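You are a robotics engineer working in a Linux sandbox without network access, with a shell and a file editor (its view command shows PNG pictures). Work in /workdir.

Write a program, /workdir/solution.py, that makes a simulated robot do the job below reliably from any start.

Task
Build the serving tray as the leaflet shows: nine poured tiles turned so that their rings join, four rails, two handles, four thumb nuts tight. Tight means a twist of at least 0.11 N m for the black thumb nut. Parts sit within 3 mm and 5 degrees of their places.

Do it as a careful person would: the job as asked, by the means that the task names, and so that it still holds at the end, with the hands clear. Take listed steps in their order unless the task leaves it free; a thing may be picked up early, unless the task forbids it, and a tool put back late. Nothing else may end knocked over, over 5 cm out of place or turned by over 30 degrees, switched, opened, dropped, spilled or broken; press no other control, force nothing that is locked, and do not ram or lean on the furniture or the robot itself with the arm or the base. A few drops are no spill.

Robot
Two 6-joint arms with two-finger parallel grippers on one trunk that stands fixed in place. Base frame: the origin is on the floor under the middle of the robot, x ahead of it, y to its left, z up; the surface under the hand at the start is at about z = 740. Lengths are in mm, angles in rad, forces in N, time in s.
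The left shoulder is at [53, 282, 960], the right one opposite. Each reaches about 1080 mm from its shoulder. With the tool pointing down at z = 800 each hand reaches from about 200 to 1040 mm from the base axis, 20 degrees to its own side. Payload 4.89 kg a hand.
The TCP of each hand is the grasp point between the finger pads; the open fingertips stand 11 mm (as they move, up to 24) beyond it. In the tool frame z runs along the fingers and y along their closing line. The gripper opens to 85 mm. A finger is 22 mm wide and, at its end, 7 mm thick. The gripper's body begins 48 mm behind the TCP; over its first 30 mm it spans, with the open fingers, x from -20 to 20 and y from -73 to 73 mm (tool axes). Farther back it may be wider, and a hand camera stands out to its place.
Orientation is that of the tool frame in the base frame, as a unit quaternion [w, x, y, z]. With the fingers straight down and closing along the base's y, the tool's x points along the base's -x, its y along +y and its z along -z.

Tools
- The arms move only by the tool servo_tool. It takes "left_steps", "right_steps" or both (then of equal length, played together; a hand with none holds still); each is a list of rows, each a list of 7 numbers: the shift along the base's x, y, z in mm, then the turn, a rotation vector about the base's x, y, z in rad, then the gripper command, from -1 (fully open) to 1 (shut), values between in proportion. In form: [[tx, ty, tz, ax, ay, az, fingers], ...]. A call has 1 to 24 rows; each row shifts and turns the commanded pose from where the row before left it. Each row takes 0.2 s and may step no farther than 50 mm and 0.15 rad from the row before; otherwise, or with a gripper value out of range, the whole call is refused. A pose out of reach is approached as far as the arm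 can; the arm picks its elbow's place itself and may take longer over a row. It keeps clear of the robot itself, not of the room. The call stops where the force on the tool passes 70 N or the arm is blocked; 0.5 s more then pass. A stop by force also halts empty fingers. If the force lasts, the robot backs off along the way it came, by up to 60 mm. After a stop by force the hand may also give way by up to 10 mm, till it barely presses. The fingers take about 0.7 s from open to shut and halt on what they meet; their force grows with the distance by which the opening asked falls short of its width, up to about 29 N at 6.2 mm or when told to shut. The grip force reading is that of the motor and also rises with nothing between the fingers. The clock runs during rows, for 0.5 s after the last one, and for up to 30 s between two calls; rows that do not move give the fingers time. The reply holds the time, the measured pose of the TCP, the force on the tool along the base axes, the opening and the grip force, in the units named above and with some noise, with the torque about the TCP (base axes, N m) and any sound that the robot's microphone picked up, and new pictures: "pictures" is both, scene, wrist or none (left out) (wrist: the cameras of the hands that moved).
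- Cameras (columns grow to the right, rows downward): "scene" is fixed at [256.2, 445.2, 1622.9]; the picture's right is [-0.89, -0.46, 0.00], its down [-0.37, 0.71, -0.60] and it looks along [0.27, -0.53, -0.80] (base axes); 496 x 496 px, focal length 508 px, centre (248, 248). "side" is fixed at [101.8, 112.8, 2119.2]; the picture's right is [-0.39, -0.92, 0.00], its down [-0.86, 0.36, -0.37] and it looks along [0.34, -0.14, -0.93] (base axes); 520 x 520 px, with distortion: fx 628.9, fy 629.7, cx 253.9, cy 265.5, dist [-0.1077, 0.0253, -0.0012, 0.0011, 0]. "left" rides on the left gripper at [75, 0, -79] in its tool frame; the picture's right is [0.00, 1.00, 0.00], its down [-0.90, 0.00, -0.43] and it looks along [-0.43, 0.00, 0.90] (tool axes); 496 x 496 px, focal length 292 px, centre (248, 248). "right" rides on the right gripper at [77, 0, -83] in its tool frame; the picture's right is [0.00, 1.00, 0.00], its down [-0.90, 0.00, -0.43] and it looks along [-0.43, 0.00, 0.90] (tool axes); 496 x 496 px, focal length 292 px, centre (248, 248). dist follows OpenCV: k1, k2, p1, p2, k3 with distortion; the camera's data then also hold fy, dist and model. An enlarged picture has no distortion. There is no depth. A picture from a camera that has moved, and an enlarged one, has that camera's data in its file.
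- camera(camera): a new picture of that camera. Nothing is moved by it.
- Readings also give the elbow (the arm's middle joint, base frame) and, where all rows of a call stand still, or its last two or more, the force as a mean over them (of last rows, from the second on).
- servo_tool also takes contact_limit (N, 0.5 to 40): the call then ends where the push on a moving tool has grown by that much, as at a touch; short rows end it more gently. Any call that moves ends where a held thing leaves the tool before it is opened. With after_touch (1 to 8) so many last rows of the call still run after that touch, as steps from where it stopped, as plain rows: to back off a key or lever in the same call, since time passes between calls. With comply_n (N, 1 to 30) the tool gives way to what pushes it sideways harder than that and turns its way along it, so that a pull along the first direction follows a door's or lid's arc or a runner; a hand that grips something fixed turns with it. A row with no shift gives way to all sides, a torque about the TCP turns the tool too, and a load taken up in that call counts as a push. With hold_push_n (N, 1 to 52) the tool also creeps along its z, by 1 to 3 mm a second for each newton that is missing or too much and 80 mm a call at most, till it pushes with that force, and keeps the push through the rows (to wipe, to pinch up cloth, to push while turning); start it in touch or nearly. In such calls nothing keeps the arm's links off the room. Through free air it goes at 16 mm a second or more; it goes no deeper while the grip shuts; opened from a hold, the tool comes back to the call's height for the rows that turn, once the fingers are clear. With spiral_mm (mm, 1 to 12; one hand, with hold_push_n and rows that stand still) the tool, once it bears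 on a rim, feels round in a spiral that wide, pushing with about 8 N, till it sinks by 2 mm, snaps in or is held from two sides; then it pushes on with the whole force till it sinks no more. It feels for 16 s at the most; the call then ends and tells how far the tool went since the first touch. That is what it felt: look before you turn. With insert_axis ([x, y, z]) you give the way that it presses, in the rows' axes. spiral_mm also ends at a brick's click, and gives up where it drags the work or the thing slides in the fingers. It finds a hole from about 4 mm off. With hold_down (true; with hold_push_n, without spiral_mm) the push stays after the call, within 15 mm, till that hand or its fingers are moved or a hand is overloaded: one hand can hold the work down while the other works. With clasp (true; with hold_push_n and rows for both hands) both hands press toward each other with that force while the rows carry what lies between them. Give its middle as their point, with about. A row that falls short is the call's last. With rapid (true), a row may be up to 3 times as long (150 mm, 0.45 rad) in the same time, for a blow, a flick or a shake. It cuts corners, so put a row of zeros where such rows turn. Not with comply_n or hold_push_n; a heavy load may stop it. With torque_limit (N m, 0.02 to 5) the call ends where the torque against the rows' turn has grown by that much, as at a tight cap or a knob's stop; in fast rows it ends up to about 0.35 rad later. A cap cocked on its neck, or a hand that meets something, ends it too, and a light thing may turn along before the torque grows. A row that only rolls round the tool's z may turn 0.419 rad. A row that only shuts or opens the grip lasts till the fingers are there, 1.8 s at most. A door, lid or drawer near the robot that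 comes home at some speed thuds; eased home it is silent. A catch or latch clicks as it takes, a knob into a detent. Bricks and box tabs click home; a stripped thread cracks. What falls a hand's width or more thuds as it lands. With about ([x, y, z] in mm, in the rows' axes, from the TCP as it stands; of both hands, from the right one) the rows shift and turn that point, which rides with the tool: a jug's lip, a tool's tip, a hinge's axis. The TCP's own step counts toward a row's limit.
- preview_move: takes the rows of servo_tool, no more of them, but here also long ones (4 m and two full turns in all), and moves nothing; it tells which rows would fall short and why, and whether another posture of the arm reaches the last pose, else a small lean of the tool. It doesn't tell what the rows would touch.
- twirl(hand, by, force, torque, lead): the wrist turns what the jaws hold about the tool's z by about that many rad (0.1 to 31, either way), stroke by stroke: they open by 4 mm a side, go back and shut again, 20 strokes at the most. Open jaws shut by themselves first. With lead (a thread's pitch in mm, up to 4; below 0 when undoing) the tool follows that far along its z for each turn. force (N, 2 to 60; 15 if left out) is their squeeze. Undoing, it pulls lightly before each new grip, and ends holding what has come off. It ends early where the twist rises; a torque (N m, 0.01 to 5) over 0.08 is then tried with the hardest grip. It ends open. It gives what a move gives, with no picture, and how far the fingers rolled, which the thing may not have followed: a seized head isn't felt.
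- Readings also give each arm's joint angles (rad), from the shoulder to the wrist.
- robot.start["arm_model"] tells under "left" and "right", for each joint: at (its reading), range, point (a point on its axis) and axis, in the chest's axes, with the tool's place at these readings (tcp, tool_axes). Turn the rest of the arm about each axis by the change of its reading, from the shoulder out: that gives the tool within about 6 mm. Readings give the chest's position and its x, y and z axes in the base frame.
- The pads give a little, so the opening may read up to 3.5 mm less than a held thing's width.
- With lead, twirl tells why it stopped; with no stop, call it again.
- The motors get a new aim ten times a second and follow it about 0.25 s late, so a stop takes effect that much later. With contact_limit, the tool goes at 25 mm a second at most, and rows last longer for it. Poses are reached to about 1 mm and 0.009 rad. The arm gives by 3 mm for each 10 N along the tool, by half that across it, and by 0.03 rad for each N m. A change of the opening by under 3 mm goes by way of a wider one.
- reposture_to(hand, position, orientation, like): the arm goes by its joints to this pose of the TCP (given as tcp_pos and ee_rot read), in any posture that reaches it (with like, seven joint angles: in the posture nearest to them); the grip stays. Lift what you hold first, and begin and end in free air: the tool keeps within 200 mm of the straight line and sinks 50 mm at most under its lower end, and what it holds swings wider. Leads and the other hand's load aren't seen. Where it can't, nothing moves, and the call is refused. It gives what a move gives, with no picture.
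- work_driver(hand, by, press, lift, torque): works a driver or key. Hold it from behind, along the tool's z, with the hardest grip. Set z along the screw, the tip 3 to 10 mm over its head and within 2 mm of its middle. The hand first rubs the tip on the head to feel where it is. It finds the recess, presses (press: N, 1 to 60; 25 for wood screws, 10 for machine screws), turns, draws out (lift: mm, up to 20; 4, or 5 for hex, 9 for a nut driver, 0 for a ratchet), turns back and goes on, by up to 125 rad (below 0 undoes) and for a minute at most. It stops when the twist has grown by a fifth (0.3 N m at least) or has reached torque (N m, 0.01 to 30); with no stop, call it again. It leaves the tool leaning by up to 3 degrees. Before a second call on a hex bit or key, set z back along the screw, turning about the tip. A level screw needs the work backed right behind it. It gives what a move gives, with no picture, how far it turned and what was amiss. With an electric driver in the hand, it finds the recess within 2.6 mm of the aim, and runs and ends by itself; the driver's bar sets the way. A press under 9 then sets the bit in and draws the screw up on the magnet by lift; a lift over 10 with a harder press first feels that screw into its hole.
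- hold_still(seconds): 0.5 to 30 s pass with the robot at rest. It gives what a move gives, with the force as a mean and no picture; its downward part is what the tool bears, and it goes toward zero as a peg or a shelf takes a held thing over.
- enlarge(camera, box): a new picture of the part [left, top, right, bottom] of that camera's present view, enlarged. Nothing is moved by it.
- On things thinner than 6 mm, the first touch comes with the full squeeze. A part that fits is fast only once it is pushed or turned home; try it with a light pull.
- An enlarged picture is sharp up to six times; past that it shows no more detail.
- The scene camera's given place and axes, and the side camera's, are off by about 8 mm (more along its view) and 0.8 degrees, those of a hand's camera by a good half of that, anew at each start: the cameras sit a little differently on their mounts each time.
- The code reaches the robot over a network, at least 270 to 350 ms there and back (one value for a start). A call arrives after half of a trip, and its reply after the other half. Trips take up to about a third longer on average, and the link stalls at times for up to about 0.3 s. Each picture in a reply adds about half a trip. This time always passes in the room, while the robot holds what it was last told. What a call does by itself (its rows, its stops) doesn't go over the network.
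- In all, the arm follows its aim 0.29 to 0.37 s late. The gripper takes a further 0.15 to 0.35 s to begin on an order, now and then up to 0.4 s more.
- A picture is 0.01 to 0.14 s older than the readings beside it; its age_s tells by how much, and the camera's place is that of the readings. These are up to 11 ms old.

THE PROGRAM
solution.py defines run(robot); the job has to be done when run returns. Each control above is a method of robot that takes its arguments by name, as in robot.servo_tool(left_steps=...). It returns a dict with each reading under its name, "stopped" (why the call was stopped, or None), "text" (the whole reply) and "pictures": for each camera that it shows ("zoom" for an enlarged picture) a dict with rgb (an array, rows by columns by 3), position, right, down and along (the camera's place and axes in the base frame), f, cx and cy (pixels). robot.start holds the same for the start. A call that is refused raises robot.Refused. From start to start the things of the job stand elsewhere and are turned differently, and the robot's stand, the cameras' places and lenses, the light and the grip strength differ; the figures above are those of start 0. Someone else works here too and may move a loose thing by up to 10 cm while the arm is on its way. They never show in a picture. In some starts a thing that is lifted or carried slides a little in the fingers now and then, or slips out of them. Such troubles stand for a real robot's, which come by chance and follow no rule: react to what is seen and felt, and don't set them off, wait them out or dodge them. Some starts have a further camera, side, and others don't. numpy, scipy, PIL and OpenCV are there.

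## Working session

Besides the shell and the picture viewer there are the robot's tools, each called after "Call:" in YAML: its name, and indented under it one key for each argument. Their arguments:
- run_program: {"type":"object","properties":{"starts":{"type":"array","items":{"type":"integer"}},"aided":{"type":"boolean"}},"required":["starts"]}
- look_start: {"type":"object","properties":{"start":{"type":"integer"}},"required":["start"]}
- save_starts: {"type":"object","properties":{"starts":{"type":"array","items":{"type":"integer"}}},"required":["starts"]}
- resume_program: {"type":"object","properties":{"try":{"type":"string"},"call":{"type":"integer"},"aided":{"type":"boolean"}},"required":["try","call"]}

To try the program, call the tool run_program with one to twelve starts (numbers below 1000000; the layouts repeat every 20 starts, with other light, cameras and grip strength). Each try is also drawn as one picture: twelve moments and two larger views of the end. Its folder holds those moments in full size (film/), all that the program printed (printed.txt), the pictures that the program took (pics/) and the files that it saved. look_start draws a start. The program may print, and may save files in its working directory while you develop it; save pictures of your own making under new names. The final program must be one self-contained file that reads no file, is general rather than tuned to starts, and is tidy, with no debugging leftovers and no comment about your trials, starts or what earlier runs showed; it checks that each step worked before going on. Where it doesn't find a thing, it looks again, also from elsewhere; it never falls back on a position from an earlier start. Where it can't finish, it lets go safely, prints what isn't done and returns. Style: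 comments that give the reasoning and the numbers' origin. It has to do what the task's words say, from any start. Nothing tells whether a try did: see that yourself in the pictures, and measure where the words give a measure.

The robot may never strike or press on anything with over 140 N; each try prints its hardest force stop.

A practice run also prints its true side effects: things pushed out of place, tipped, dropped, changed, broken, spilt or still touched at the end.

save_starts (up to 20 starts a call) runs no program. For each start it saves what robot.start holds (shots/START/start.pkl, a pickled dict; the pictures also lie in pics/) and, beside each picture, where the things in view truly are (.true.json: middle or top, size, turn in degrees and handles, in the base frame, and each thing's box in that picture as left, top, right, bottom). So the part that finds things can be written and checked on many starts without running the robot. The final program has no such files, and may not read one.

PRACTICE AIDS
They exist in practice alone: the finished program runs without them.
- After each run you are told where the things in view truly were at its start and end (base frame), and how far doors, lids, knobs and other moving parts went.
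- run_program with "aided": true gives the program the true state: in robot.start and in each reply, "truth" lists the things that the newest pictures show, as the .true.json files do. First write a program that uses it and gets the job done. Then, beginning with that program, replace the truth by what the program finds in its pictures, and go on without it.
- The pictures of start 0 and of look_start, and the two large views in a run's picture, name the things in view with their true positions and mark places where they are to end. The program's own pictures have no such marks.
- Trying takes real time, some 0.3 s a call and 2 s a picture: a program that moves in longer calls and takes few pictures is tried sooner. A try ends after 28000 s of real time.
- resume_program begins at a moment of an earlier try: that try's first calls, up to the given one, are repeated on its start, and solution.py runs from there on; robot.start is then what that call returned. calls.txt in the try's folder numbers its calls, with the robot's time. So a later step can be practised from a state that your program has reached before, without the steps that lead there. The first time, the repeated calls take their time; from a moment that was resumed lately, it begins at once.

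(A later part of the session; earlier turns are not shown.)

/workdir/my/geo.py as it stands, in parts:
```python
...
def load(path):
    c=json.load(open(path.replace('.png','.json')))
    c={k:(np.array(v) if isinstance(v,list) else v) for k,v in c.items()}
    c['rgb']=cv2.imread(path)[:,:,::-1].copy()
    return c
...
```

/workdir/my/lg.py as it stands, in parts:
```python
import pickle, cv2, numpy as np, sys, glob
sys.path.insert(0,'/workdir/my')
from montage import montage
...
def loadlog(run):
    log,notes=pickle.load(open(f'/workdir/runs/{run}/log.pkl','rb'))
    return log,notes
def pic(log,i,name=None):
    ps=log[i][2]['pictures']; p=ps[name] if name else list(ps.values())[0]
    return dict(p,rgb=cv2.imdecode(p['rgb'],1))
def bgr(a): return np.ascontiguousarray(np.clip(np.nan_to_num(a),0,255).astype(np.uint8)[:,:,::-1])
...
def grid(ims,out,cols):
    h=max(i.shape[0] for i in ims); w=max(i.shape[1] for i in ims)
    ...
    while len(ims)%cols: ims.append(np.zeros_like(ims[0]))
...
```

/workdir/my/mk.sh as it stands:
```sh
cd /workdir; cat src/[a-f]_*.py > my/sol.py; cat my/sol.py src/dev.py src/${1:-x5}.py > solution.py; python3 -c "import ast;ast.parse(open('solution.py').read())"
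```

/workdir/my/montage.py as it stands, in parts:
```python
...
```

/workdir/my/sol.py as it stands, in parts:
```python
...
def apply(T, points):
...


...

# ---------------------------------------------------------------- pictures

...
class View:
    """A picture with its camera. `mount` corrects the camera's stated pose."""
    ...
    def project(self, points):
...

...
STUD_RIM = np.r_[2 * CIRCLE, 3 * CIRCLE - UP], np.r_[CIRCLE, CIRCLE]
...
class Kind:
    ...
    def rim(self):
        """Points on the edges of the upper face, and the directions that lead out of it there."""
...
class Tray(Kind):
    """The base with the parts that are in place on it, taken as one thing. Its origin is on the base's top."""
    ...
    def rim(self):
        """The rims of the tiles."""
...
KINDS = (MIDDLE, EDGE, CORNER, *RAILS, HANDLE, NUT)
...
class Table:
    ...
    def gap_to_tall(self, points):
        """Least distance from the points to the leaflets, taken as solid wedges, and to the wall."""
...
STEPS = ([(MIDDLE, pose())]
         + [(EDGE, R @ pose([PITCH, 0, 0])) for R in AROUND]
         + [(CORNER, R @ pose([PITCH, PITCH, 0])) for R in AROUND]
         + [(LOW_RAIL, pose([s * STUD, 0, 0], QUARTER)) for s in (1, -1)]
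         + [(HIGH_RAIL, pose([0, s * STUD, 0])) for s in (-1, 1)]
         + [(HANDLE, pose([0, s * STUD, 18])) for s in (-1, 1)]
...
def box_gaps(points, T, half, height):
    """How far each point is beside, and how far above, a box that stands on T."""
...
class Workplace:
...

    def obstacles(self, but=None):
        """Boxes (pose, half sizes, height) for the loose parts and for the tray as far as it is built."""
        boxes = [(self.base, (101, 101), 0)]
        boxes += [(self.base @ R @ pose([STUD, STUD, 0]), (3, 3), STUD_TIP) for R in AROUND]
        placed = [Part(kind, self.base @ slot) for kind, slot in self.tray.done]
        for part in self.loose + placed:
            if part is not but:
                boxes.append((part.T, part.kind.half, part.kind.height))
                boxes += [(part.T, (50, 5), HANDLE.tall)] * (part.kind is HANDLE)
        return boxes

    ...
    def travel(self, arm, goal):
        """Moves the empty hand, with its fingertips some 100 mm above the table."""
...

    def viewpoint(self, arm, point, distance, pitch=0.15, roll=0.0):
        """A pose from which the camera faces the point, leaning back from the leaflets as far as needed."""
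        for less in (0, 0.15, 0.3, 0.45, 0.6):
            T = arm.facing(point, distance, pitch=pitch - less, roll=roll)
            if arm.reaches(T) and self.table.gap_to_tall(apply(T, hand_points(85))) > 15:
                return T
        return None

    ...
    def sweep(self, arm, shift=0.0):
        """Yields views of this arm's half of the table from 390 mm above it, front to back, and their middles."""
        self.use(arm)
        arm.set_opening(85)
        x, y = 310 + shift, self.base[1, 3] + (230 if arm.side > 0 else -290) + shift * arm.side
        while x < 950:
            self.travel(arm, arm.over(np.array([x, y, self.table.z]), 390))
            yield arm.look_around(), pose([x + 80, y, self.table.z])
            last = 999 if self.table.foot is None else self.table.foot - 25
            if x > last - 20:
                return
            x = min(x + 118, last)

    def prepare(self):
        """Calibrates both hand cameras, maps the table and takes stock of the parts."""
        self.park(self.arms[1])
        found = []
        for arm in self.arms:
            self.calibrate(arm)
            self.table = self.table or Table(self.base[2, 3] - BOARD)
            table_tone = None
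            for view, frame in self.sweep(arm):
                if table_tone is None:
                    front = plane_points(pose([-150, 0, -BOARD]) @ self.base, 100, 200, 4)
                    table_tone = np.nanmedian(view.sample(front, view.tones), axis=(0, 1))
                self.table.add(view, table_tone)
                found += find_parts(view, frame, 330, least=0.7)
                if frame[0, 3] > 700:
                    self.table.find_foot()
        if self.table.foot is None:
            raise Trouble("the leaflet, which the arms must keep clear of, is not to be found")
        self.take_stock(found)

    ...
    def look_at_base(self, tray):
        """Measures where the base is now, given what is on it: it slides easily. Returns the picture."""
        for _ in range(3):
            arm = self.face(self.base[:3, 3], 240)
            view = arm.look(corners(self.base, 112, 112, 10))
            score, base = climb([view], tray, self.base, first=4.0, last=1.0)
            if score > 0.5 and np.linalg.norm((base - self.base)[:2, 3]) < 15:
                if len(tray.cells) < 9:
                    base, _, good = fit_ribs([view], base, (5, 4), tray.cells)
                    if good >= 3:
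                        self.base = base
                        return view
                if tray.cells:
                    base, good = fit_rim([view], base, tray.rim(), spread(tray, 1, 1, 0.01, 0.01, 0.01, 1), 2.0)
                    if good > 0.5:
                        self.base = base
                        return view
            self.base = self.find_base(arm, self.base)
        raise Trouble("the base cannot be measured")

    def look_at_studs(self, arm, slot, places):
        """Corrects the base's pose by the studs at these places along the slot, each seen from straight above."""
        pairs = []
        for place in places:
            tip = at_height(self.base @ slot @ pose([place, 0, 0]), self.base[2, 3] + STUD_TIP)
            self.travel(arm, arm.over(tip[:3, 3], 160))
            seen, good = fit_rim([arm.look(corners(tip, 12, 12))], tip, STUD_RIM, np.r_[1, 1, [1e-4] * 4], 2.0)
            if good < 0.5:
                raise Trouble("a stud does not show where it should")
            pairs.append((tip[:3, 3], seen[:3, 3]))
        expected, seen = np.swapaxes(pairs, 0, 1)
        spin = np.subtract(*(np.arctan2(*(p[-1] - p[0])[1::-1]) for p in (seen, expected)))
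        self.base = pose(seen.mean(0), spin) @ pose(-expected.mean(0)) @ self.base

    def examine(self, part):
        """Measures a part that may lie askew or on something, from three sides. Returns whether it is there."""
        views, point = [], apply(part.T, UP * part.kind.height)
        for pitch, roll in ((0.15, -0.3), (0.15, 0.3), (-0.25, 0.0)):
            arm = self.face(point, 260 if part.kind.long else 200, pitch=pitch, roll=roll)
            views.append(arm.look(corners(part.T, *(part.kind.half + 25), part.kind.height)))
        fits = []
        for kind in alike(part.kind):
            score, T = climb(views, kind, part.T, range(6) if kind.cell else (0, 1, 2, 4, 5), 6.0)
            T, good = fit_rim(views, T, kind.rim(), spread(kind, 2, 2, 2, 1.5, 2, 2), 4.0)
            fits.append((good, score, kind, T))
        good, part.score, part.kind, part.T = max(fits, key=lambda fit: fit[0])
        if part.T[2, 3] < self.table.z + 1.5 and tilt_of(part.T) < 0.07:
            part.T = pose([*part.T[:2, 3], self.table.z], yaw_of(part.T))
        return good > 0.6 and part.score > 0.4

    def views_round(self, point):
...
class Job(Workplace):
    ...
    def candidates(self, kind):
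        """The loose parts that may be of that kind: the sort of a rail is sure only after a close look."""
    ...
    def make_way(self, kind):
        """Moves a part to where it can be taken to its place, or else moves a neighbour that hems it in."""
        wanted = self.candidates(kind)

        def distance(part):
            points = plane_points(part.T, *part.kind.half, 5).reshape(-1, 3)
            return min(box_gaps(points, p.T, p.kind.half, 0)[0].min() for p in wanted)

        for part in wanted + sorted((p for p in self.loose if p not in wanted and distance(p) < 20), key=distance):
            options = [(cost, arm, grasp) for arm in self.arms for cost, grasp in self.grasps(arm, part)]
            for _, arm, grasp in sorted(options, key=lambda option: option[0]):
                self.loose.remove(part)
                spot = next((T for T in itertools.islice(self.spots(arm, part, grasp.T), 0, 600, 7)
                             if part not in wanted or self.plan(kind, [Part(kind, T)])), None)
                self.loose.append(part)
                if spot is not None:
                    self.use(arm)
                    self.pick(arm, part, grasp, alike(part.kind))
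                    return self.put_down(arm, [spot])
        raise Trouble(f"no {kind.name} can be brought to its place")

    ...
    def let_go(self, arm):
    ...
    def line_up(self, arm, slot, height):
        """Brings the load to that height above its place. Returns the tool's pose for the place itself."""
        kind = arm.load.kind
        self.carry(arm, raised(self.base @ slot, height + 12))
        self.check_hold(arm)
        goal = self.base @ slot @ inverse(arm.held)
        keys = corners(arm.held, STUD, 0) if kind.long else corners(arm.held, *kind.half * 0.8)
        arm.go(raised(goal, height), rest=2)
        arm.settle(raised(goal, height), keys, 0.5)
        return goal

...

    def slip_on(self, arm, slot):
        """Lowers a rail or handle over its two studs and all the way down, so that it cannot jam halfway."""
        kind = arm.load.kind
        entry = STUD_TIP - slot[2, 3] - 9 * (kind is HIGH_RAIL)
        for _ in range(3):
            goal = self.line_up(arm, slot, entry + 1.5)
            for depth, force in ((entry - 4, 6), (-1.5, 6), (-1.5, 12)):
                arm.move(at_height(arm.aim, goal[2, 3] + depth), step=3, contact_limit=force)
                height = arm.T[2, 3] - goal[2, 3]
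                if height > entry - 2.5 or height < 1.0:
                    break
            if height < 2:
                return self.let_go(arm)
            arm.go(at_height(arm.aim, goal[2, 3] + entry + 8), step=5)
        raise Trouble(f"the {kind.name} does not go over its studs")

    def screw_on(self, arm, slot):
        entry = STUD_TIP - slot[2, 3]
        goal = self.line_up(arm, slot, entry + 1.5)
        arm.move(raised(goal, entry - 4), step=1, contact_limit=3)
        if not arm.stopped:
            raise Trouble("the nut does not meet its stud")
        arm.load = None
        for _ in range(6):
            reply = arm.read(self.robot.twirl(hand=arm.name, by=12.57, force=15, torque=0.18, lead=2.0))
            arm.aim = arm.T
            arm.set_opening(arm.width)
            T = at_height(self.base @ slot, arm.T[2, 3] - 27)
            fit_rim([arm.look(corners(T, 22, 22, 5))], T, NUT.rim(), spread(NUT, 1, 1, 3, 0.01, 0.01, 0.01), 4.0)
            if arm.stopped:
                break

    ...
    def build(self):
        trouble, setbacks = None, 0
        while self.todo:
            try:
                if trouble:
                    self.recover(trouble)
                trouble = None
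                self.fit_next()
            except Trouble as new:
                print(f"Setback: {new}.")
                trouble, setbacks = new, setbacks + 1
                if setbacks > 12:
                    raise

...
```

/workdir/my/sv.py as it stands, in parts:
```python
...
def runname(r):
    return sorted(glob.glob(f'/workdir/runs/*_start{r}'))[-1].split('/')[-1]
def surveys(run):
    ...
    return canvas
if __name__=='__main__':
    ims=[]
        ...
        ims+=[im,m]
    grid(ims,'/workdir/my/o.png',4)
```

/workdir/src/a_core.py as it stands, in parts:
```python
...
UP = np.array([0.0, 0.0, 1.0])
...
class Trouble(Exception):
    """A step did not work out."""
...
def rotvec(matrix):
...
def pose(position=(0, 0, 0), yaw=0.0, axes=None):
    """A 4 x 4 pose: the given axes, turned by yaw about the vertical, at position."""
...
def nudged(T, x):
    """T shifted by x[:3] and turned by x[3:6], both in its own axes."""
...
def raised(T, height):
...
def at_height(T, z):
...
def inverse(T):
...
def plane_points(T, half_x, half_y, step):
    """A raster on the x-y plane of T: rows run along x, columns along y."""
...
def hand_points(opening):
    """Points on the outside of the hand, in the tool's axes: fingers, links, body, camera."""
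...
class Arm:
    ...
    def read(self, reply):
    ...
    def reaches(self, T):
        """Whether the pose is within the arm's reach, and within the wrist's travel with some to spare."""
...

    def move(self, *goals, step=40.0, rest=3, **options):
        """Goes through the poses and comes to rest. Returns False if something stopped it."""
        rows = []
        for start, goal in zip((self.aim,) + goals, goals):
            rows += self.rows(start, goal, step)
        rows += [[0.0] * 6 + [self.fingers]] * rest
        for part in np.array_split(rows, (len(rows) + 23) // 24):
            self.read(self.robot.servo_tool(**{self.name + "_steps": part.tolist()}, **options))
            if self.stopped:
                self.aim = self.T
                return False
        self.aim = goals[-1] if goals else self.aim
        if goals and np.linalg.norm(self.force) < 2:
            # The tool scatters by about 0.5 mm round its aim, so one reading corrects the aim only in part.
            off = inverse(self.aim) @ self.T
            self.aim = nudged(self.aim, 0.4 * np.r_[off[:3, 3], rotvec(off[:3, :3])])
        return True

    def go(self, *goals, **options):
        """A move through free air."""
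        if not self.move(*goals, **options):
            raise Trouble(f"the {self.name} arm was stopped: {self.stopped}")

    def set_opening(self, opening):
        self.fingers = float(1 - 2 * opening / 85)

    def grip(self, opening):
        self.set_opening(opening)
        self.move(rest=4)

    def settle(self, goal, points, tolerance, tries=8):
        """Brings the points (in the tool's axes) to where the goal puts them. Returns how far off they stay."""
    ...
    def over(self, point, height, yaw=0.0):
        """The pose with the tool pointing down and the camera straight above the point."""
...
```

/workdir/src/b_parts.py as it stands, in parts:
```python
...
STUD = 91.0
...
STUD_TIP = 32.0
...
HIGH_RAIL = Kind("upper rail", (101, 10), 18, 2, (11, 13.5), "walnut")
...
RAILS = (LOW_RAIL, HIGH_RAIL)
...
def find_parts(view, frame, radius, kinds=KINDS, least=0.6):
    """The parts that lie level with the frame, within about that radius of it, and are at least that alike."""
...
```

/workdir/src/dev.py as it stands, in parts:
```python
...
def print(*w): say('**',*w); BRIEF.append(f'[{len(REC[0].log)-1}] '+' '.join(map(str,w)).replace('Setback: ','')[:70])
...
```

```bash
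cd /workdir && cat > my/show.py <<'E'
import sys; sys.path.insert(0,'/workdir/my')
import sol; sys.modules['a_core']=sol
from sol import *
from lg import *
np.set_printoptions(legacy='1.25')
KIND={k.name:k for k in KINDS}
def runname(r): return r if '_' in str(r) else sorted(glob.glob(f'/workdir/runs/*_start{r}'))[-1].split('/')[-1]
def draw(im,view,pts,c):
    for u,v in view.project(pts): 
        if abs(u)<5000 and abs(v)<5000: cv2.circle(im,(int(u*8-4),int(v*8-4)),8,c,-1,cv2.LINE_AA,3)
def rim_of(name): return KIND[name].rim() if name in KIND else STUD_RIM if name=='stud' else Tray(STEPS[:9]).rim()
def tile(run,i,size=400,gain=1.3,cache={}):
    run=runname(run)
    if run not in cache: cache[run]=loadlog(run)
    log,notes=cache[run]; im=bgr(pic(log,i)['rgb']*gain)
    ns=[n for n in notes if isinstance(n,dict) and any(v[0]==i for v in n.get('views',[]))]
    for n,c in zip(ns[-2:],[(0,255,0),(0,0,255)]):
        v=View(pic(log,i),[m for j,m in n['views'] if j==i][0]); draw(im,v,apply(n['T'],rim_of(n['kind'])[0]),c)
    im=cv2.resize(im,(size,size),interpolation=cv2.INTER_AREA)
    cv2.putText(im,f'{run[9:]}:{i} '+(f"{ns[-1]['tag']} {ns[-1]['kind']}" if ns else ''),(4,14),0,.45,(0,255,255),1); return im
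if __name__=='__main__':
    # show.py cols size run:i,i,i run:a-b
    ims=[]; size=int(sys.argv[2])
    for a in sys.argv[3:]:
        r,l=a.split(':')
        for x in l.split(','):
            if '-' in x:
                log,_=loadlog(runname(r)); lo,hi=map(int,x.split('-')); ims+=[tile(r,i,size) for i in range(lo,min(hi+1,len(log))) if log[i][2].get('pictures')]
            else: ims.append(tile(r,int(x),size))
    grid(ims,'/workdir/my/o.png',int(sys.argv[1]))
E
grep -n "^\[\(6[0-9]\|7[0-9]\|12[0-9]\) " runs/014_start64/printed.txt | grep -v look_at | cut -c1-150 | head -14; python3 my/show.py 4 400 64:68,70,74,120 65:110,116,127,121; python3 - <<'E'
import sys; sys.path.insert(0,'/workdir/my')
from show import *
log,notes=loadlog(runname(65))
for i in range(114,120):
    n,kw,r=log[i]
    if n=='servo_tool': print(i,r['right_tcp_pos'],r['right_ee_rot'],r['right_joint angles'],r['right_wrist_force'],np.sum(kw['right_steps'],0)[:6],r['stopped'])
E
```

```text
8:[66 168s] STOCK base [661.4  -0.9 752.2] 4.0 foot 843.0 {'middle tile': [0.91], 'edge tile': [0.94, 0.93, 0.92, 0.92], 'corner tile': [0.92, 0.92, 0
9:[66 168s]   SEARCH
10:[68 176s]   EXAMINE
11:[74 191s]     climb examine lower rail [ 0.  -1.5 -2.2] [-0.   0.4 -0. ] 0.66
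12:[74 191s]     rim examine lower rail [-0.6 -0.1 -2.5] [ 0.8 -0.2 -0.2] g0.66 like 0.66
13:[74 191s]     climb examine upper rail [-0.8 -2.3 -6. ] [ 0.  -0.4 -0. ] 0.71
14:[74 191s]     rim examine upper rail [0.2 0.3 0.8] [ 0.2  0.2 -0.1] g0.79 like 0.72
15:[74 191s]   examined True upper rail [751.6   5.2 740.2] tilt 0
56:[120 293s]     rim pick lower rail [ 1.1 -0.2  0. ] [-0.   0.  -0.1] g0.75 like 0.53
57:[120 293s]     rim pick upper rail [-0.8 -0.2  0. ] [-0.   0.  -0.1] g0.76 like 0.53
59:[120 293s]   RECOVER
62:[123 301s]   MAKE_WAY
115 [509.2, -17.2, 809.0] [-0.013, 0.542, 0.84, 0.009] [0.494, 0.517, 0.0, 1.845, 2.363, 1.539, 1.637] [-0.7, -0.2, -0.4] [-319.6    79.57  -69.25   -0.01   -0.02   -1.14] None
117 [520.9, -13.0, 792.0] [-0.008, 0.542, 0.841, 0.005] [0.496, 0.569, 0.0, 1.813, 2.382, 1.552, 1.641] [-0.2, -0.7, -0.4] [ 11.72   4.29 -16.73  -0.01  -0.    -0.  ] None
118 [526.7, -8.2, 781.2] [-0.007, 0.542, 0.841, 0.005] [0.499, 0.6, 0.0, 1.796, 2.398, 1.553, 1.644] [0.4, -0.1, 0.7] [  6.63   4.78 -14.53  -0.01  -0.    -0.  ] stopped in row 5 (right hand): the force on the tool changed by as much as was asked; the commanded pose now lies on the row's line, as far along as the tool got
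119 [525.0, -8.2, 858.1] [-0.007, 0.542, 0.841, 0.005] [0.501, 0.473, 0.0, 1.751, 2.225, 1.553, 1.644] [0.6, -0.4, -0.1] [ 0.    0.   78.89  0.    0.    0.  ] None
```

View /workdir/my/o.png

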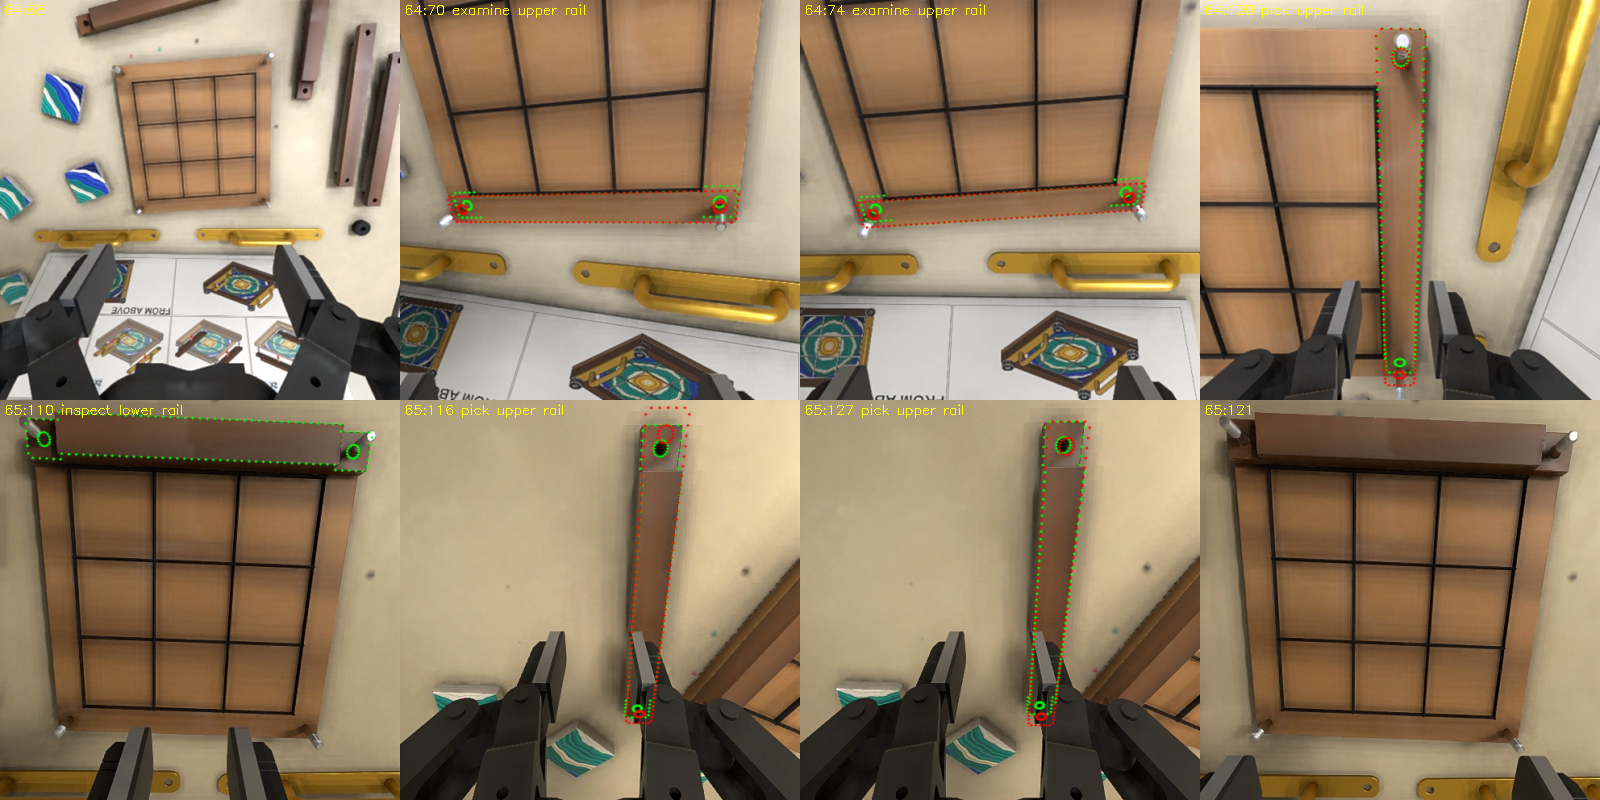

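```bash
cd /workdir && cat > my/ed.py <<'E'
import glob
def sub(old,new,count=1):
    hits=[f for f in sorted(glob.glob('/workdir/src/[a-f]_*.py'))+['/workdir/src/dev.py'] if old in open(f).read()]
    assert len(hits)==1,(hits,old[:60])
    s=open(hits[0]).read(); assert s.count(old)==count,(s.count(old),old[:60]); open(hits[0],'w').write(s.replace(old,new))
def cut(start,end,new):
    hits=[f for f in sorted(glob.glob('/workdir/src/[a-f]_*.py'))+['/workdir/src/dev.py'] if start in open(f).read()]
    assert len(hits)==1,(hits,start[:60])
    s=open(hits[0]).read(); assert s.count(start)==1,start; a=s.index(start); b=s.index(end,a+1) if end else len(s); open(hits[0],'w').write(s[:a]+new+s[b:])
E
python3 - <<'E'
import sys; sys.path.insert(0,'/workdir/my')
from ed import *
cut('    def move(self, *goals','    def set_opening(','''    def move(self, *goals, step=40.0, rest=3, **options):
        """Goes through the poses and comes to rest. Returns False if something stopped it."""
        rows = []
        for start, goal in zip((self.aim,) + goals, goals):
            rows += self.rows(start, goal, step)
        rows += [[0.0] * 6 + [self.fingers]] * rest
        for part in np.array_split(rows, (len(rows) + 23) // 24):
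            self.read(self.robot.servo_tool(**{self.name + "_steps": part.tolist()}, **options))
            if self.stopped:
                break
        self.aim = goals[-1] if goals else self.aim
        off = inverse(self.aim) @ self.T
        if self.stopped or "hold_push_n" in options or np.linalg.norm(off[:3, 3]) > 3.5:
            self.aim = self.T
        elif goals and np.linalg.norm(self.force) < 2:
            # The tool scatters by about 0.5 mm round its aim, so one reading corrects the aim only in part.
            self.aim = nudged(self.aim, 0.4 * np.r_[off[:3, 3], rotvec(off[:3, :3])])
        return not self.stopped

    def go(self, *goals, **options):
        """A move through free air, which has to arrive."""
        for path in (goals, goals[-1:]):
            if not self.move(*path, **options):
                raise Trouble(f"the {self.name} arm was stopped ({self.stopped})")
            if np.linalg.norm((self.T - goals[-1])[:3, 3]) < 3.5:
                return
        raise Trouble(f"the {self.name} arm does not get to {goals[-1][:3, 3].round()}")

''')
sub("(230 if arm.side > 0 else -290)","(175 if arm.side > 0 else -245)")
sub("found += find_parts(view, frame, 330, least=0.7)","found += find_parts(view, frame, 350, least=0.7)")
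sub("if score > 0.5 and np.linalg.norm((base","if score > 0.4 and np.linalg.norm((base")
sub('''            self.travel(arm, arm.over(tip[:3, 3], 160))
''','''            poses = [arm.over(tip[:3, 3], 160, yaw) for yaw in (0, 0.8, -0.8, 1.6, -1.6, 2.4, -2.4)]
            self.travel(arm, next((T for T in poses if self.is_safe(arm, T)), poses[0]))
''')
sub('''            if arm.reaches(T) and self.table.gap_to_tall(apply(T, hand_points(85))) > 15:
''','''            if self.is_safe(arm, T):
''')
sub('''    def viewpoint(self''','''    def is_safe(self, arm, T):
        return arm.reaches(T) and self.table.gap_to_tall(apply(T, hand_points(85))) > 15

    def viewpoint(self''')
sub('''        return good > 0.6 and part.score > 0.4
''','''        # Nothing lies inside the tray or the table: such a find is an edge of something else.
        inside = plane_points(part.T @ pose(4 * UP), *(0.8 * part.kind.half), 4).reshape(-1, 3)
        gaps = [box_gaps(inside, *box) for box in self.obstacles(*self.loose)]
        sunk = inside[:, 2].min() < self.table.z or any(((b == 0) & (a < 0)).mean() > 0.2 for b, a in gaps)
        return good > 0.6 and part.score > 0.4 and not sunk
''')
sub("def obstacles(self, but=None):","def obstacles(self, *but):")
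sub("if part is not but:","if part not in but:")
cut('    def slip_on(','    def screw_on(','''    def slip_on(self, arm, slot):
        """Lowers a rail or handle over its two studs and all the way down, so that it cannot jam halfway."""
        kind = arm.load.kind
        entry = STUD_TIP - slot[2, 3] - 9 * (kind is HIGH_RAIL)
        for _ in range(3):
            goal = self.line_up(arm, slot, entry + 1.5)
            arm.move(raised(goal, entry - 4), step=2, contact_limit=6)
            if arm.T[2, 3] < goal[2, 3] + entry - 2.5:
                break
            arm.go(raised(goal, entry + 8), step=5)
        else:
            raise Trouble(f"the {kind.name} does not go over its studs")
        # The holes have 0.5 mm of play. Kept outward, a rail misses the ribs and leaves room for the next.
        outward = self.base[:3, :2] @ slot[:2, 3] / STUD
        along = np.cross(UP, outward)
        goal = pose(0.6 * outward * (kind in RAILS)) @ goal
        arm.move(raised(goal, entry - 6), raised(goal, -1.5), step=3, contact_limit=4)
        for size in (1.0, 1.5, 2.0, None):
            if arm.T[2, 3] < goal[2, 3] + 1.5:
                return self.let_go(arm)
            if size:
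                here = at_height(goal, arm.aim[2, 3])
                arm.move(*[pose(size * shift) @ here for shift in (outward, along, -along, 0 * along)],
                         step=size / 2.5, hold_push_n=6)
        raise Trouble(f"the {kind.name} does not go down to its seat")

''')
sub("arm.settle(raised(goal, height), keys, 0.5)","arm.settle(raised(goal, height), keys, 0.65 if kind.long else 0.5)")
sub('''        wanted = self.candidates(kind)
''','''        wanted = self.candidates(kind)
        if not wanted:
            for part in self.loose:
                part.sure = False
            raise Trouble(f"none of the parts seems to be a {kind.name}")
''')
sub("print(f\"Setback: {new}.\")","print(f\"Setback: {new}.\")") 
E
sh my/mk.sh x8; python3 -c "import solution"
```

```text
(no output)
```

Call:
run_program:
  starts: [62,63,64,65,66,67]

```text
start 62: the program ran to its end; ended at 91 s after 36 calls; force stops 0; side effects: none; picture: runs/015_start62/film.png
truly, at the start (base frame, mm): 
truly, at the end (base frame, mm): 
left to do: 19 | EXC Trouble('the left arm does not get to [ 912.  264. 1049.]')

start 63: the program ran to its end; ended at 102 s after 38 calls; force stops 0; side effects: none; picture: runs/015_start63/film.png
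truly, at the start (base frame, mm): 
truly, at the end (base frame, mm): 
left to do: 19 | EXC Trouble('the right arm does not get to [649. 155. 858.]')

start 64: the program ran to its end; ended at 21 s after 9 calls; force stops 0; side effects: none; picture: runs/015_start64/film.png
truly, at the start (base frame, mm): 
truly, at the end (base frame, mm): 
left to do: 19 | EXC Trouble('the left arm does not get to [711. -80. 871.]')

start 65: the program ran to its end; ended at 22 s after 9 calls; force stops 0; side effects: none; picture: runs/015_start65/film.png
truly, at the start (base frame, mm): 
truly, at the end (base frame, mm): 
left to do: 19 | EXC Trouble('the left arm does not get to [751. -48. 867.]')

start 66: the program ran to its end; ended at 96 s after 40 calls; force stops 0; side effects: none; picture: runs/015_start66/film.png
truly, at the start (base frame, mm): 
truly, at the end (base frame, mm): 
left to do: 19 | EXC Trouble('the left arm does not get to [ 957.  217. 1055.]')

start 67: the program ran to its end; ended at 1425 s after 409 calls; force stops 0; side effects: none; picture: runs/015_start67/film.png
truly, at the start (base frame, mm): 
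truly, at the end (base frame, mm): studded base middle [619.0, 33.0, 762.0], turned -88.0 degrees; gold tile middle [330.0, -218.0, 745.0], turned 91.0 degrees; teal tile middle [425.0, -221.0, 745.0], turned 68.0 degrees; teal tile middle [872.0, -233.0, 745.0], turned -61.0 degrees; teal tile middle [665.0, -303.0, 745.0], turned -6.0 degrees; teal tile middle [456.0, -131.0, 745.0], turned 74.0 degrees; blue tile middle [450.0, -341.0, 745.0], turned 124.0 degrees; blue tile middle [620.0, -136.0, 745.0], turned 104.0 degrees; blue tile middle [552.0, -262.0, 745.0], turned -170.0 degrees; blue tile middle [843.0, -345.0, 745.0], turned -89.0 degrees; walnut rail middle [528.0, 30.0, 761.0], turned -88.0 degrees; walnut rail middle [710.0, 36.0, 761.0], turned -88.0 degrees; walnut rail middle [616.0, 124.0, 761.0], turned -178.0 degrees; walnut rail middle [622.0, -58.0, 761.0], turned -178.0 degrees; gold handle middle [616.0, 124.0, 789.0], turned -178.0 degrees; gold handle middle [623.0, -58.0, 788.0], turned -178.0 degrees
left to do: 1 | [199] the nut does not meet its stud. [291] the nut does not meet its stud. [313] the nut does not meet its stud. [335] the nut does not meet its stud. EXC Trouble('no thumb nut can be brought to its place')
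```

```bash
cd /workdir && python3 - <<'E'
import sys; sys.path.insert(0,'/workdir/my')
from show import *
for r in (62,63,64,65,66):
    log,notes=loadlog(runname(r))
    for i in range(len(log)-2,len(log)):
        n,kw,q=log[i]; h='left' if 'left_steps' in kw else 'right'
        print(r,i,q[h+'_tcp_pos'],q[h+'_ee_rot'],q[h+'_joint angles'],np.sum(kw[h+'_steps'],0)[:6],q['text'].split('chest axes')[1][55:200])
print({k:np.round(v,2).tolist() for k,v in log[0][2]['arm_model']['left'].items() if k in('range',)})
E
grep -v "look_at_base\|rim pick\|move pick free\|look_at_studs" runs/015_start67/dev.txt | sed 's/the force on the tool changed by as much as//; s/ow [0-9]* (.* hand): *w*//' | awk 'NR>7' | cut -c1-200 | grep -v "check_hold.*rail\|picked\|settled\|rim inspect" | head -120
```

```text
62 35 [904.9, 264.5, 1046.8] [0.001, -0.003, 1.0, -0.003] [0.024, 1.127, 0.0, 0.061, 1.19, 1.567, 0.03] [47.26 -0.7  -0.08  0.   -0.    0.  ] .0001, 1.0]]
62 36 [905.4, 264.4, 1047.3] [0.003, -0.003, 1.0, -0.003] [0.024, 1.138, 0.0, 0.037, 1.18, 1.566, 0.03] [ 6.76 -0.34  1.9   0.01  0.   -0.01] 
63 37 [646.6, 140.0, 864.3] [-0.174, -0.455, 0.868, -0.092] [0.634, 1.34, 0.0, 0.058, 1.021, 1.696, -0.305] [ 25.98 174.44 -54.    -0.21   0.36   1.05] 1.0]]
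63 38 [646.6, 140.9, 863.1] [-0.174, -0.458, 0.867, -0.093] [0.635, 1.346, 0.0, 0.052, 1.019, 1.7, -0.312] [ 2.87 15.3  -6.53 -0.03  0.02  0.08] 
64 8 [709.4, -69.3, 874.1] [-0.174, 0.46, 0.865, 0.094] [0.531, 1.337, 0.0, 0.045, 1.021, 1.742, -0.415] [  16.22 -172.89  -34.09    0.21    0.36   -1.05] 1.0]]
64 9 [709.0, -69.1, 872.4] [-0.175, 0.464, 0.863, 0.095] [0.532, 1.333, 0.0, 0.054, 1.025, 1.745, -0.422] [  1.19 -10.83  -3.42   0.03   0.02  -0.07] 
65 8 [748.4, -24.7, 871.5] [-0.166, 0.433, 0.882, 0.081] [0.457, 1.326, 0.0, 0.073, 1.063, 1.731, -0.429] [  15.94 -173.77  -37.38    0.21    0.36   -1.05] 0001, 0.0001, 1.0]]
65 9 [747.9, -25.1, 870.0] [-0.166, 0.436, 0.881, 0.082] [0.459, 1.319, 0.0, 0.089, 1.072, 1.733, -0.435] [  2.48 -23.27  -4.82   0.05   0.04  -0.13] 
66 39 [890.9, 218.2, 1056.6] [0.001, -0.003, 1.0, -0.003] [0.079, 1.122, 0.0, 0.045, 1.169, 1.566, 0.086] [99.41 -0.07 -0.2   0.   -0.   -0.  ] .0001, 1.0]]
66 40 [892.3, 218.4, 1055.4] [0.004, 0.001, 1.0, -0.002] [0.08, 1.126, 0.0, 0.042, 1.175, 1.567, 0.079] [66.03 -1.68 -1.8   0.01  0.   -0.01] 
{'range': [[-2.97, 2.97], [-1.66, 1.95], [0.0, 0.0], [0.03, 2.86], [-1.15, 4.76], [-2.97, 2.97], [-3.05, 3.05]]}
[62 152s] STOCK base [586.32  20.81 752.19] -0.1 foot 801.0 {'middle tile': [0.84], 'edge tile': [0.93, 0.93, 0.93, 0.9], 'corner tile': [0.92, 0.92, 0.91, 0.91], 'lower rail': [0.88, 0.87], 'upper ra
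[68 166s] PICK lower rail right [521. 175. 740.] yaw -8 tilt 0 tips 11 open 32 room 24.7
[73 176s]   line_up [-91.   0.   0.] yaw 90 h 33.5
[77 186s]     move slip_on free off [ 0.2 -0.2  0. ] F [ 0.34 -0.01 -0.86] M [0.   0.01 0.01] w 19.9
[78 190s]     move slip_on STOP off [-0.4 -0.1  1.6] F [1.05 0.53 2.78] M [-0.05 -0.02  0.  ] w 19.9
[83 199s]     misfit [0.8 0.5]
[87 207s] PICK lower rail right [587. 232. 740.] yaw -1 tilt 0 tips 11 open 32 room 8.6
[92 218s]   line_up [91.  0.  0.] yaw 90 h 33.5
[97 230s]     move slip_on free off [-0.4  0.1 -0.4] F [ 0.03  0.03 -0.13] M [ 0.01  0.02 -0.01] w 20.1
[98 234s]     move slip_on STOP off [ 0.  -0.1  1.2] F [-1.02 -0.21  3.31] M [-0.02  0.03  0.01] w 20.1
[103 243s]     misfit [0.7 0.6]
[110 262s] PICK upper rail left [598. 274. 740.] yaw 0 tilt 0 tips 11 open 32 room 52.9
[115 275s]   line_up [ 0. 91.  0.] yaw 0 h 24.5
[120 286s]     move slip_on free off [ 0.3 -0.   0.4] F [ 0.06 -0.07 -0.21] M [-0.01  0.04  0.  ] w 20.0
[121 289s]     move slip_on STOP off [-0.5 -0.2  1.9] F [-0.01 -0.44  2.02] M [ 0.   -0.01  0.02] w 20.0
[126 296s]     misfit [0.6 1.6]
[130 305s] PICK upper rail left [668. 362. 740.] yaw -3 tilt 0 tips 11 open 32 room 49.9
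[135 318s]   line_up [  0. -91.   0.] yaw 0 h 24.5
[140 330s]     move slip_on free off [0.4 0.  0.5] F [ 0.05 -0.05 -0.63] M [-0.01 -0.01  0.04] w 20.1
[141 333s]     move slip_on free off [ 0.4 -0.4  1.3] F [-0.16  0.37  1.97] M [-0.01  0.06 -0.01] w 20.1
[146 341s]     misfit [0.4 0.2]
[150 350s] PICK handle left [737. -64. 740.] yaw -88 tilt 0 tips 14 open 26 room 24.9
[155 363s]   line_up [  0. -91.  18.] yaw 0 h 15.5
[157 367s]     rim check_hold handle [-0.4  0.   0.2] [-0. -0.  0.] g0.81 
[157 367s]     rim check_hold handle [ 0.2 -0.   1.5] [ 0.2 -1.   0. ] g0.79 
[159 373s]     move slip_on free off [ 0.8 -0.2  0.4] F [-0.52  0.36 -0.53] M [0.01 0.05 0.  ] w 9.5
[160 375s]     move slip_on STOP  off [0.2 0.3 1.4] F [0.08 0.04 1.79] M [ 0.   -0.03 -0.01] w 9.5
[165 382s]     misfit [0.3 0.4]
[169 391s] PICK handle left [743. 221. 740.] yaw -86 tilt 0 tips 14 open 26 room 31.2
[174 404s]   line_up [ 0. 91. 18.] yaw 0 h 15.5
[176 409s]     rim check_hold handle [-0.3  0.1  0.2] [-0.4 -0.1  0. ] g0.78 
[176 409s]     rim check_hold handle [0.2 0.1 1.3] [-0.5 -0.9  0. ] g0.78 
[181 419s]     move slip_on free off [ 0.4 -0.5  0.2] F [ 0.11 -0.2  -0.69] M [ 0.03 -0.01 -0.01] w 9.8
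[182 421s]     move slip_on STOP  off [0.7 0.7 1.5] F [-1.23 -1.09  4.04] M [ 0.    0.05 -0.02] w 9.8
[187 429s]     misfit [1.  0.5]
[189 435s] PICK thumb nut left [ 644. -212.  740.] yaw -6 tilt 0 tips 3 open 36 room 24.5
[194 446s]   line_up [ 91. -91.  21.] yaw 0 h 12.5
[196 450s]     rim check_hold thumb nut [ 0.3  0.2 -0.3] [ 0.  -0.1 -0. ] g0.86 
[196 450s]     rim check_hold thumb nut [ 0.8  0.2 -0.8] [ 0.   0.3 -0. ] g0.88 
[199 458s]     move screw_on free off [ 0.5  0.2 -0.7] F [-0.05  0.07 -1.13] M [ 0.   -0.01 -0.02] w 23.6
[199 458s] ** Setback: the nut does not meet its stud.
[199 458s]   RECOVER
[200 459s]   PUT_DOWN
[202 465s]     move put_down STOP  off [ 0.3 -0.1  3.1] F [ 0.8 -0.5  0.9] M [-0.01 -0.01 -0.02] w 23.1
[206 474s]   FIND_BASE
[217 509s] PICK thumb nut right [ 740. -207.  740.] yaw -1 tilt 0 tips 3 open 36 room 39.0
[222 520s]   line_up [ 91. -91.  21.] yaw -5 h 12.5
[224 524s]     rim check_hold thumb nut [-0.  -0.1 -0.3] [ 0.   0.1 -0. ] g0.86 
[224 524s]     rim check_hold thumb nut [ 0.3 -0.1 -0.6] [0.  0.5 0. ] g0.88 
[234 543s]     move screw_on STOP off [-0.7 -0.1  6.5] F [0.1 0.7 0.5] M [-0.01 -0.01  0.  ] w 23.4
[235 595s]     twirl 12.57 -> [671.9, -105.3, 811.2] 35.8 [0.04, 0.01, -0.02] fingers rolled: 12.566; strokes: 6
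[236 595s]     rim screw_on thumb nut [-1.3 -0.4  0.8] [-0. -0. -0.] g0.72 like 0.64
[237 648s]     twirl 12.57 -> [671.6, -105.1, 809.2] 35.8 [-0.03, 0.01, -0.02] fingers rolled: 12.566; strokes: 6
[238 648s]     rim screw_on thumb nut [-0.6 -0.3  1. ] [-0. -0. -0.] g0.80 like 0.61
[239 702s]     twirl 12.57 -> [671.8, -105.3, 806.6] 35.8 [-0.03, -0.01, -0.02] fingers rolled: 12.566; strokes: 6
[240 702s]     rim screw_on thumb nut [-1.1 -0.   1.5] [-0. -0.  0.] g0.77 like 0.57
[241 716s]     twirl 12.57 -> [671.4, -105.1, 807.0] 35.8 [0.03, 0.01, -0.02] fingers rolled: 0.14; strokes: 2; stopped: the twist at the wrist rose to the torque asked for
[242 716s]     rim screw_on thumb nut [-1.1  0.   1.7] [-0. -0. -0.] g0.77 like 0.61
[246 722s]     misfit [1.6 1.9]
[248 729s] PICK thumb nut right [ 646. -211.  740.] yaw -7 tilt 0 tips 3 open 36 room 24.1
[253 739s]   line_up [-91. -91.  21.] yaw -5 h 12.5
[255 744s]     rim check_hold thumb nut [ 0.2 -0.4 -0.2] [ 0.  -0.1  0. ] g0.81 
[255 744s]     rim check_hold thumb nut [ 0.7 -0.4 -0.8] [0.  0.5 0. ] g0.81 
[260 753s]     move screw_on STOP off [-0.   0.2  6. ] F [ 0.3  0.3 -0.4] M [-0.07  0.05 -0.05] w 22.9
[261 806s]     twirl 12.57 -> [491.5, -87.6, 811.7] 35.6 [-0.01, -0.01, 0.01] fingers rolled: 12.566; strokes: 6
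[262 806s]     rim screw_on thumb nut [-0.6  0.4  0.8] [-0. -0. -0.] g0.84 like 0.50
[263 860s]     twirl 12.57 -> [491.5, -87.6, 809.7] 35.6 [0.02, 0.02, 0.02] fingers rolled: 12.566; strokes: 6
[264 860s]     rim screw_on thumb nut [-1.   0.4  0.9] [-0. -0.  0.] g0.77 like 0.49
[265 915s]     twirl 12.57 -> [490.5, -87.9, 807.7] 35.6 [0.0, -0.01, 0.01] fingers rolled: 12.566; strokes: 6
[266 915s]     rim screw_on thumb nut [-1.1 -0.4  0.9] [-0. -0.  0.] g0.81 like 0.47
[267 929s]     twirl 12.57 -> [490.8, -87.9, 807.7] 35.6 [-0.03, 0.01, -0.01] fingers rolled: 0.14; strokes: 2; stopped: the twist at the wrist rose to the torque asked for
[268 929s]     rim screw_on thumb nut [-1.4 -0.5  1.1] [-0. -0.  0.] g0.81 like 0.48
[272 936s]     misfit [2.3 1.1]
[277 953s] PICK thumb nut left [846. 329. 740.] yaw 45 tilt 0 tips 3 open 36 room 8.5
[282 966s]   line_up [91. 91. 21.] yaw -5 h 12.5
[285 974s]     rim check_hold thumb nut [-0.   0.  -0.4] [ 0.1 -0.2 -0. ] g0.86 
[285 974s]     rim check_hold thumb nut [ 0.3  0.  -0.8] [ 0.1  0.3 -0. ] g0.84 
[291 987s]     move screw_on free off [ 0.2 -0.7 -0. ] F [ 0.21  0.46 -0.25] M [-0.01  0.    0.01] w 23.5
[291 987s] ** Setback: the nut does not meet its stud.
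[291 987s]   RECOVER
[292 988s]   PUT_DOWN
[294 995s]     move put_down STOP  off [0.1 1.8 3. ] F [-0.3 -0.3 -0.5] M [-0.04 -0.01 -0.01] w 23.5
[298 1004s]   FIND_BASE
[304 1020s] PICK thumb nut left [757. 330. 740.] yaw 14 tilt 0 tips 3 open 36 room 34.9
[309 1032s]   line_up [91. 91. 21.] yaw -1 h 12.5
[311 1037s]     rim check_hold thumb nut [ 0.2  0.3 -0.3] [ 0. -0.  0.] g0.83 
[311 1037s]     rim check_hold thumb nut [ 1.2  0.3 -1.4] [ 0.   1.2 -0. ] g0.88 
[313 1042s]     move screw_on free off [ 0.1  0.3 -0.7] F [-0.74  0.31 -1.29] M [-0.04  0.02 -0.01] w 23.0
[313 1042s] ** Setback: the nut does not meet its stud.
[313 1042s]   RECOVER
[314 1044s]   PUT_DOWN
[316 1051s]     move put_down STOP  off [ 0.7 -0.7  3. ] F [-0.72  1.19  3.34] M [-0.03 -0.01  0.01] w 23.0
[320 1060s]   FIND_BASE
[326 1076s] PICK thumb nut left [757. 331. 740.] yaw -1 tilt 0 tips 3 open 36 room 42.5
[331 1088s]   line_up [91. 91. 21.] yaw 2 h 12.5
[333 1092s]     rim check_hold thumb nut [ 0.4  0.5 -0.2] [ 0.  -0.6 -0. ] g0.80 
[333 1092s]     rim check_hold thumb nut [ 0.8  0.5 -0.8] [ 0. -0.  0.] g0.83 
[335 1098s]     move screw_on free off [-0.  -0.4  0.4] F [ 0.12  2.41 -0.01] M [ 0.04 -0.02  0.  ] w 23.2
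[335 1098s] ** Setback: the nut does not meet its stud.
[335 1098s]   RECOVER
[336 1099s]   PUT_DOWN
[338 1106s]     move put_down STOP  off [ 0.6 -0.   2.1] F [-0.16  0.39  2.43] M [-0.02  0.   -0.02] w 23.2
[345 1121s] PICK thumb nut left [758. 331. 740.] yaw -2 tilt 0 tips 3 open 36 room 42.1
[350 1133s]   line_up [91. 91. 21.] yaw 2 h 12.5
[352 1137s]     rim check_hold thumb nut [-0.1  0.1 -0.5] [0.  0.1 0. ] g0.83 
[352 1137s]     rim check_hold thumb nut [ 0.5  0.1 -1.1] [ 0.   0.7 -0. ] g0.84 
[357 1148s]     move screw_on free off [-0.2 -0.1  0.3] F [ 0.09  0.   -0.25] M [0.01 0.   0.  ] w 23.4
[357 1148s] ** Setback: the nut does not meet its stud.
[357 1148s]   RECOVER
[358 1150s]   PUT_DOWN
[360 1156s]     move put_down STOP  off [1.3 0.1 2.3] F [-0.9  0.3  0.3] M [-0.01  0.04  0.05] w 23.4
[366 1169s] PICK thumb nut left [759. 330. 740.] yaw -2 tilt 0 tips 3 open 36 room 41.4
[371 1181s]   line_up [91. 91. 21.] yaw 2 h 12.5
[373 1185s]     rim check_hold thumb nut [ 0.1  0.2 -0.3] [0. 0. 0.] g0.84 
[373 1185s]     rim check_hold thumb nut [ 0.4  0.2 -0.7] [0.  0.5 0. ] g0.84 
[376 1192s]     move screw_on STOP  off [-0.1 -0.4  3.6] F [-0.9  0.7  0. ] M [ 0.01  0.   -0.02] w 23.0
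[377 1244s]     twirl 12.57 -> [707.1, 125.9, 808.9] 35.5 [0.01, 0.0, 0.01] fingers rolled: 12.566; strokes: 6
[378 1244s]     rim screw_on thumb nut [-0.3 -0.7 -3.5] [0. 0. 0.] g0.72 like 0.74
[379 1298s]     twirl 12.57 -> [706.7, 126.0, 806.4] 35.5 [-0.01, 0.03, 0.0] fingers rolled: 12.566; strokes: 6
[380 1298s]     rim screw_on thumb nut [-0.2 -0.4 -3. ] [ 0. -0. -0.] g0.73 like 0.70
```

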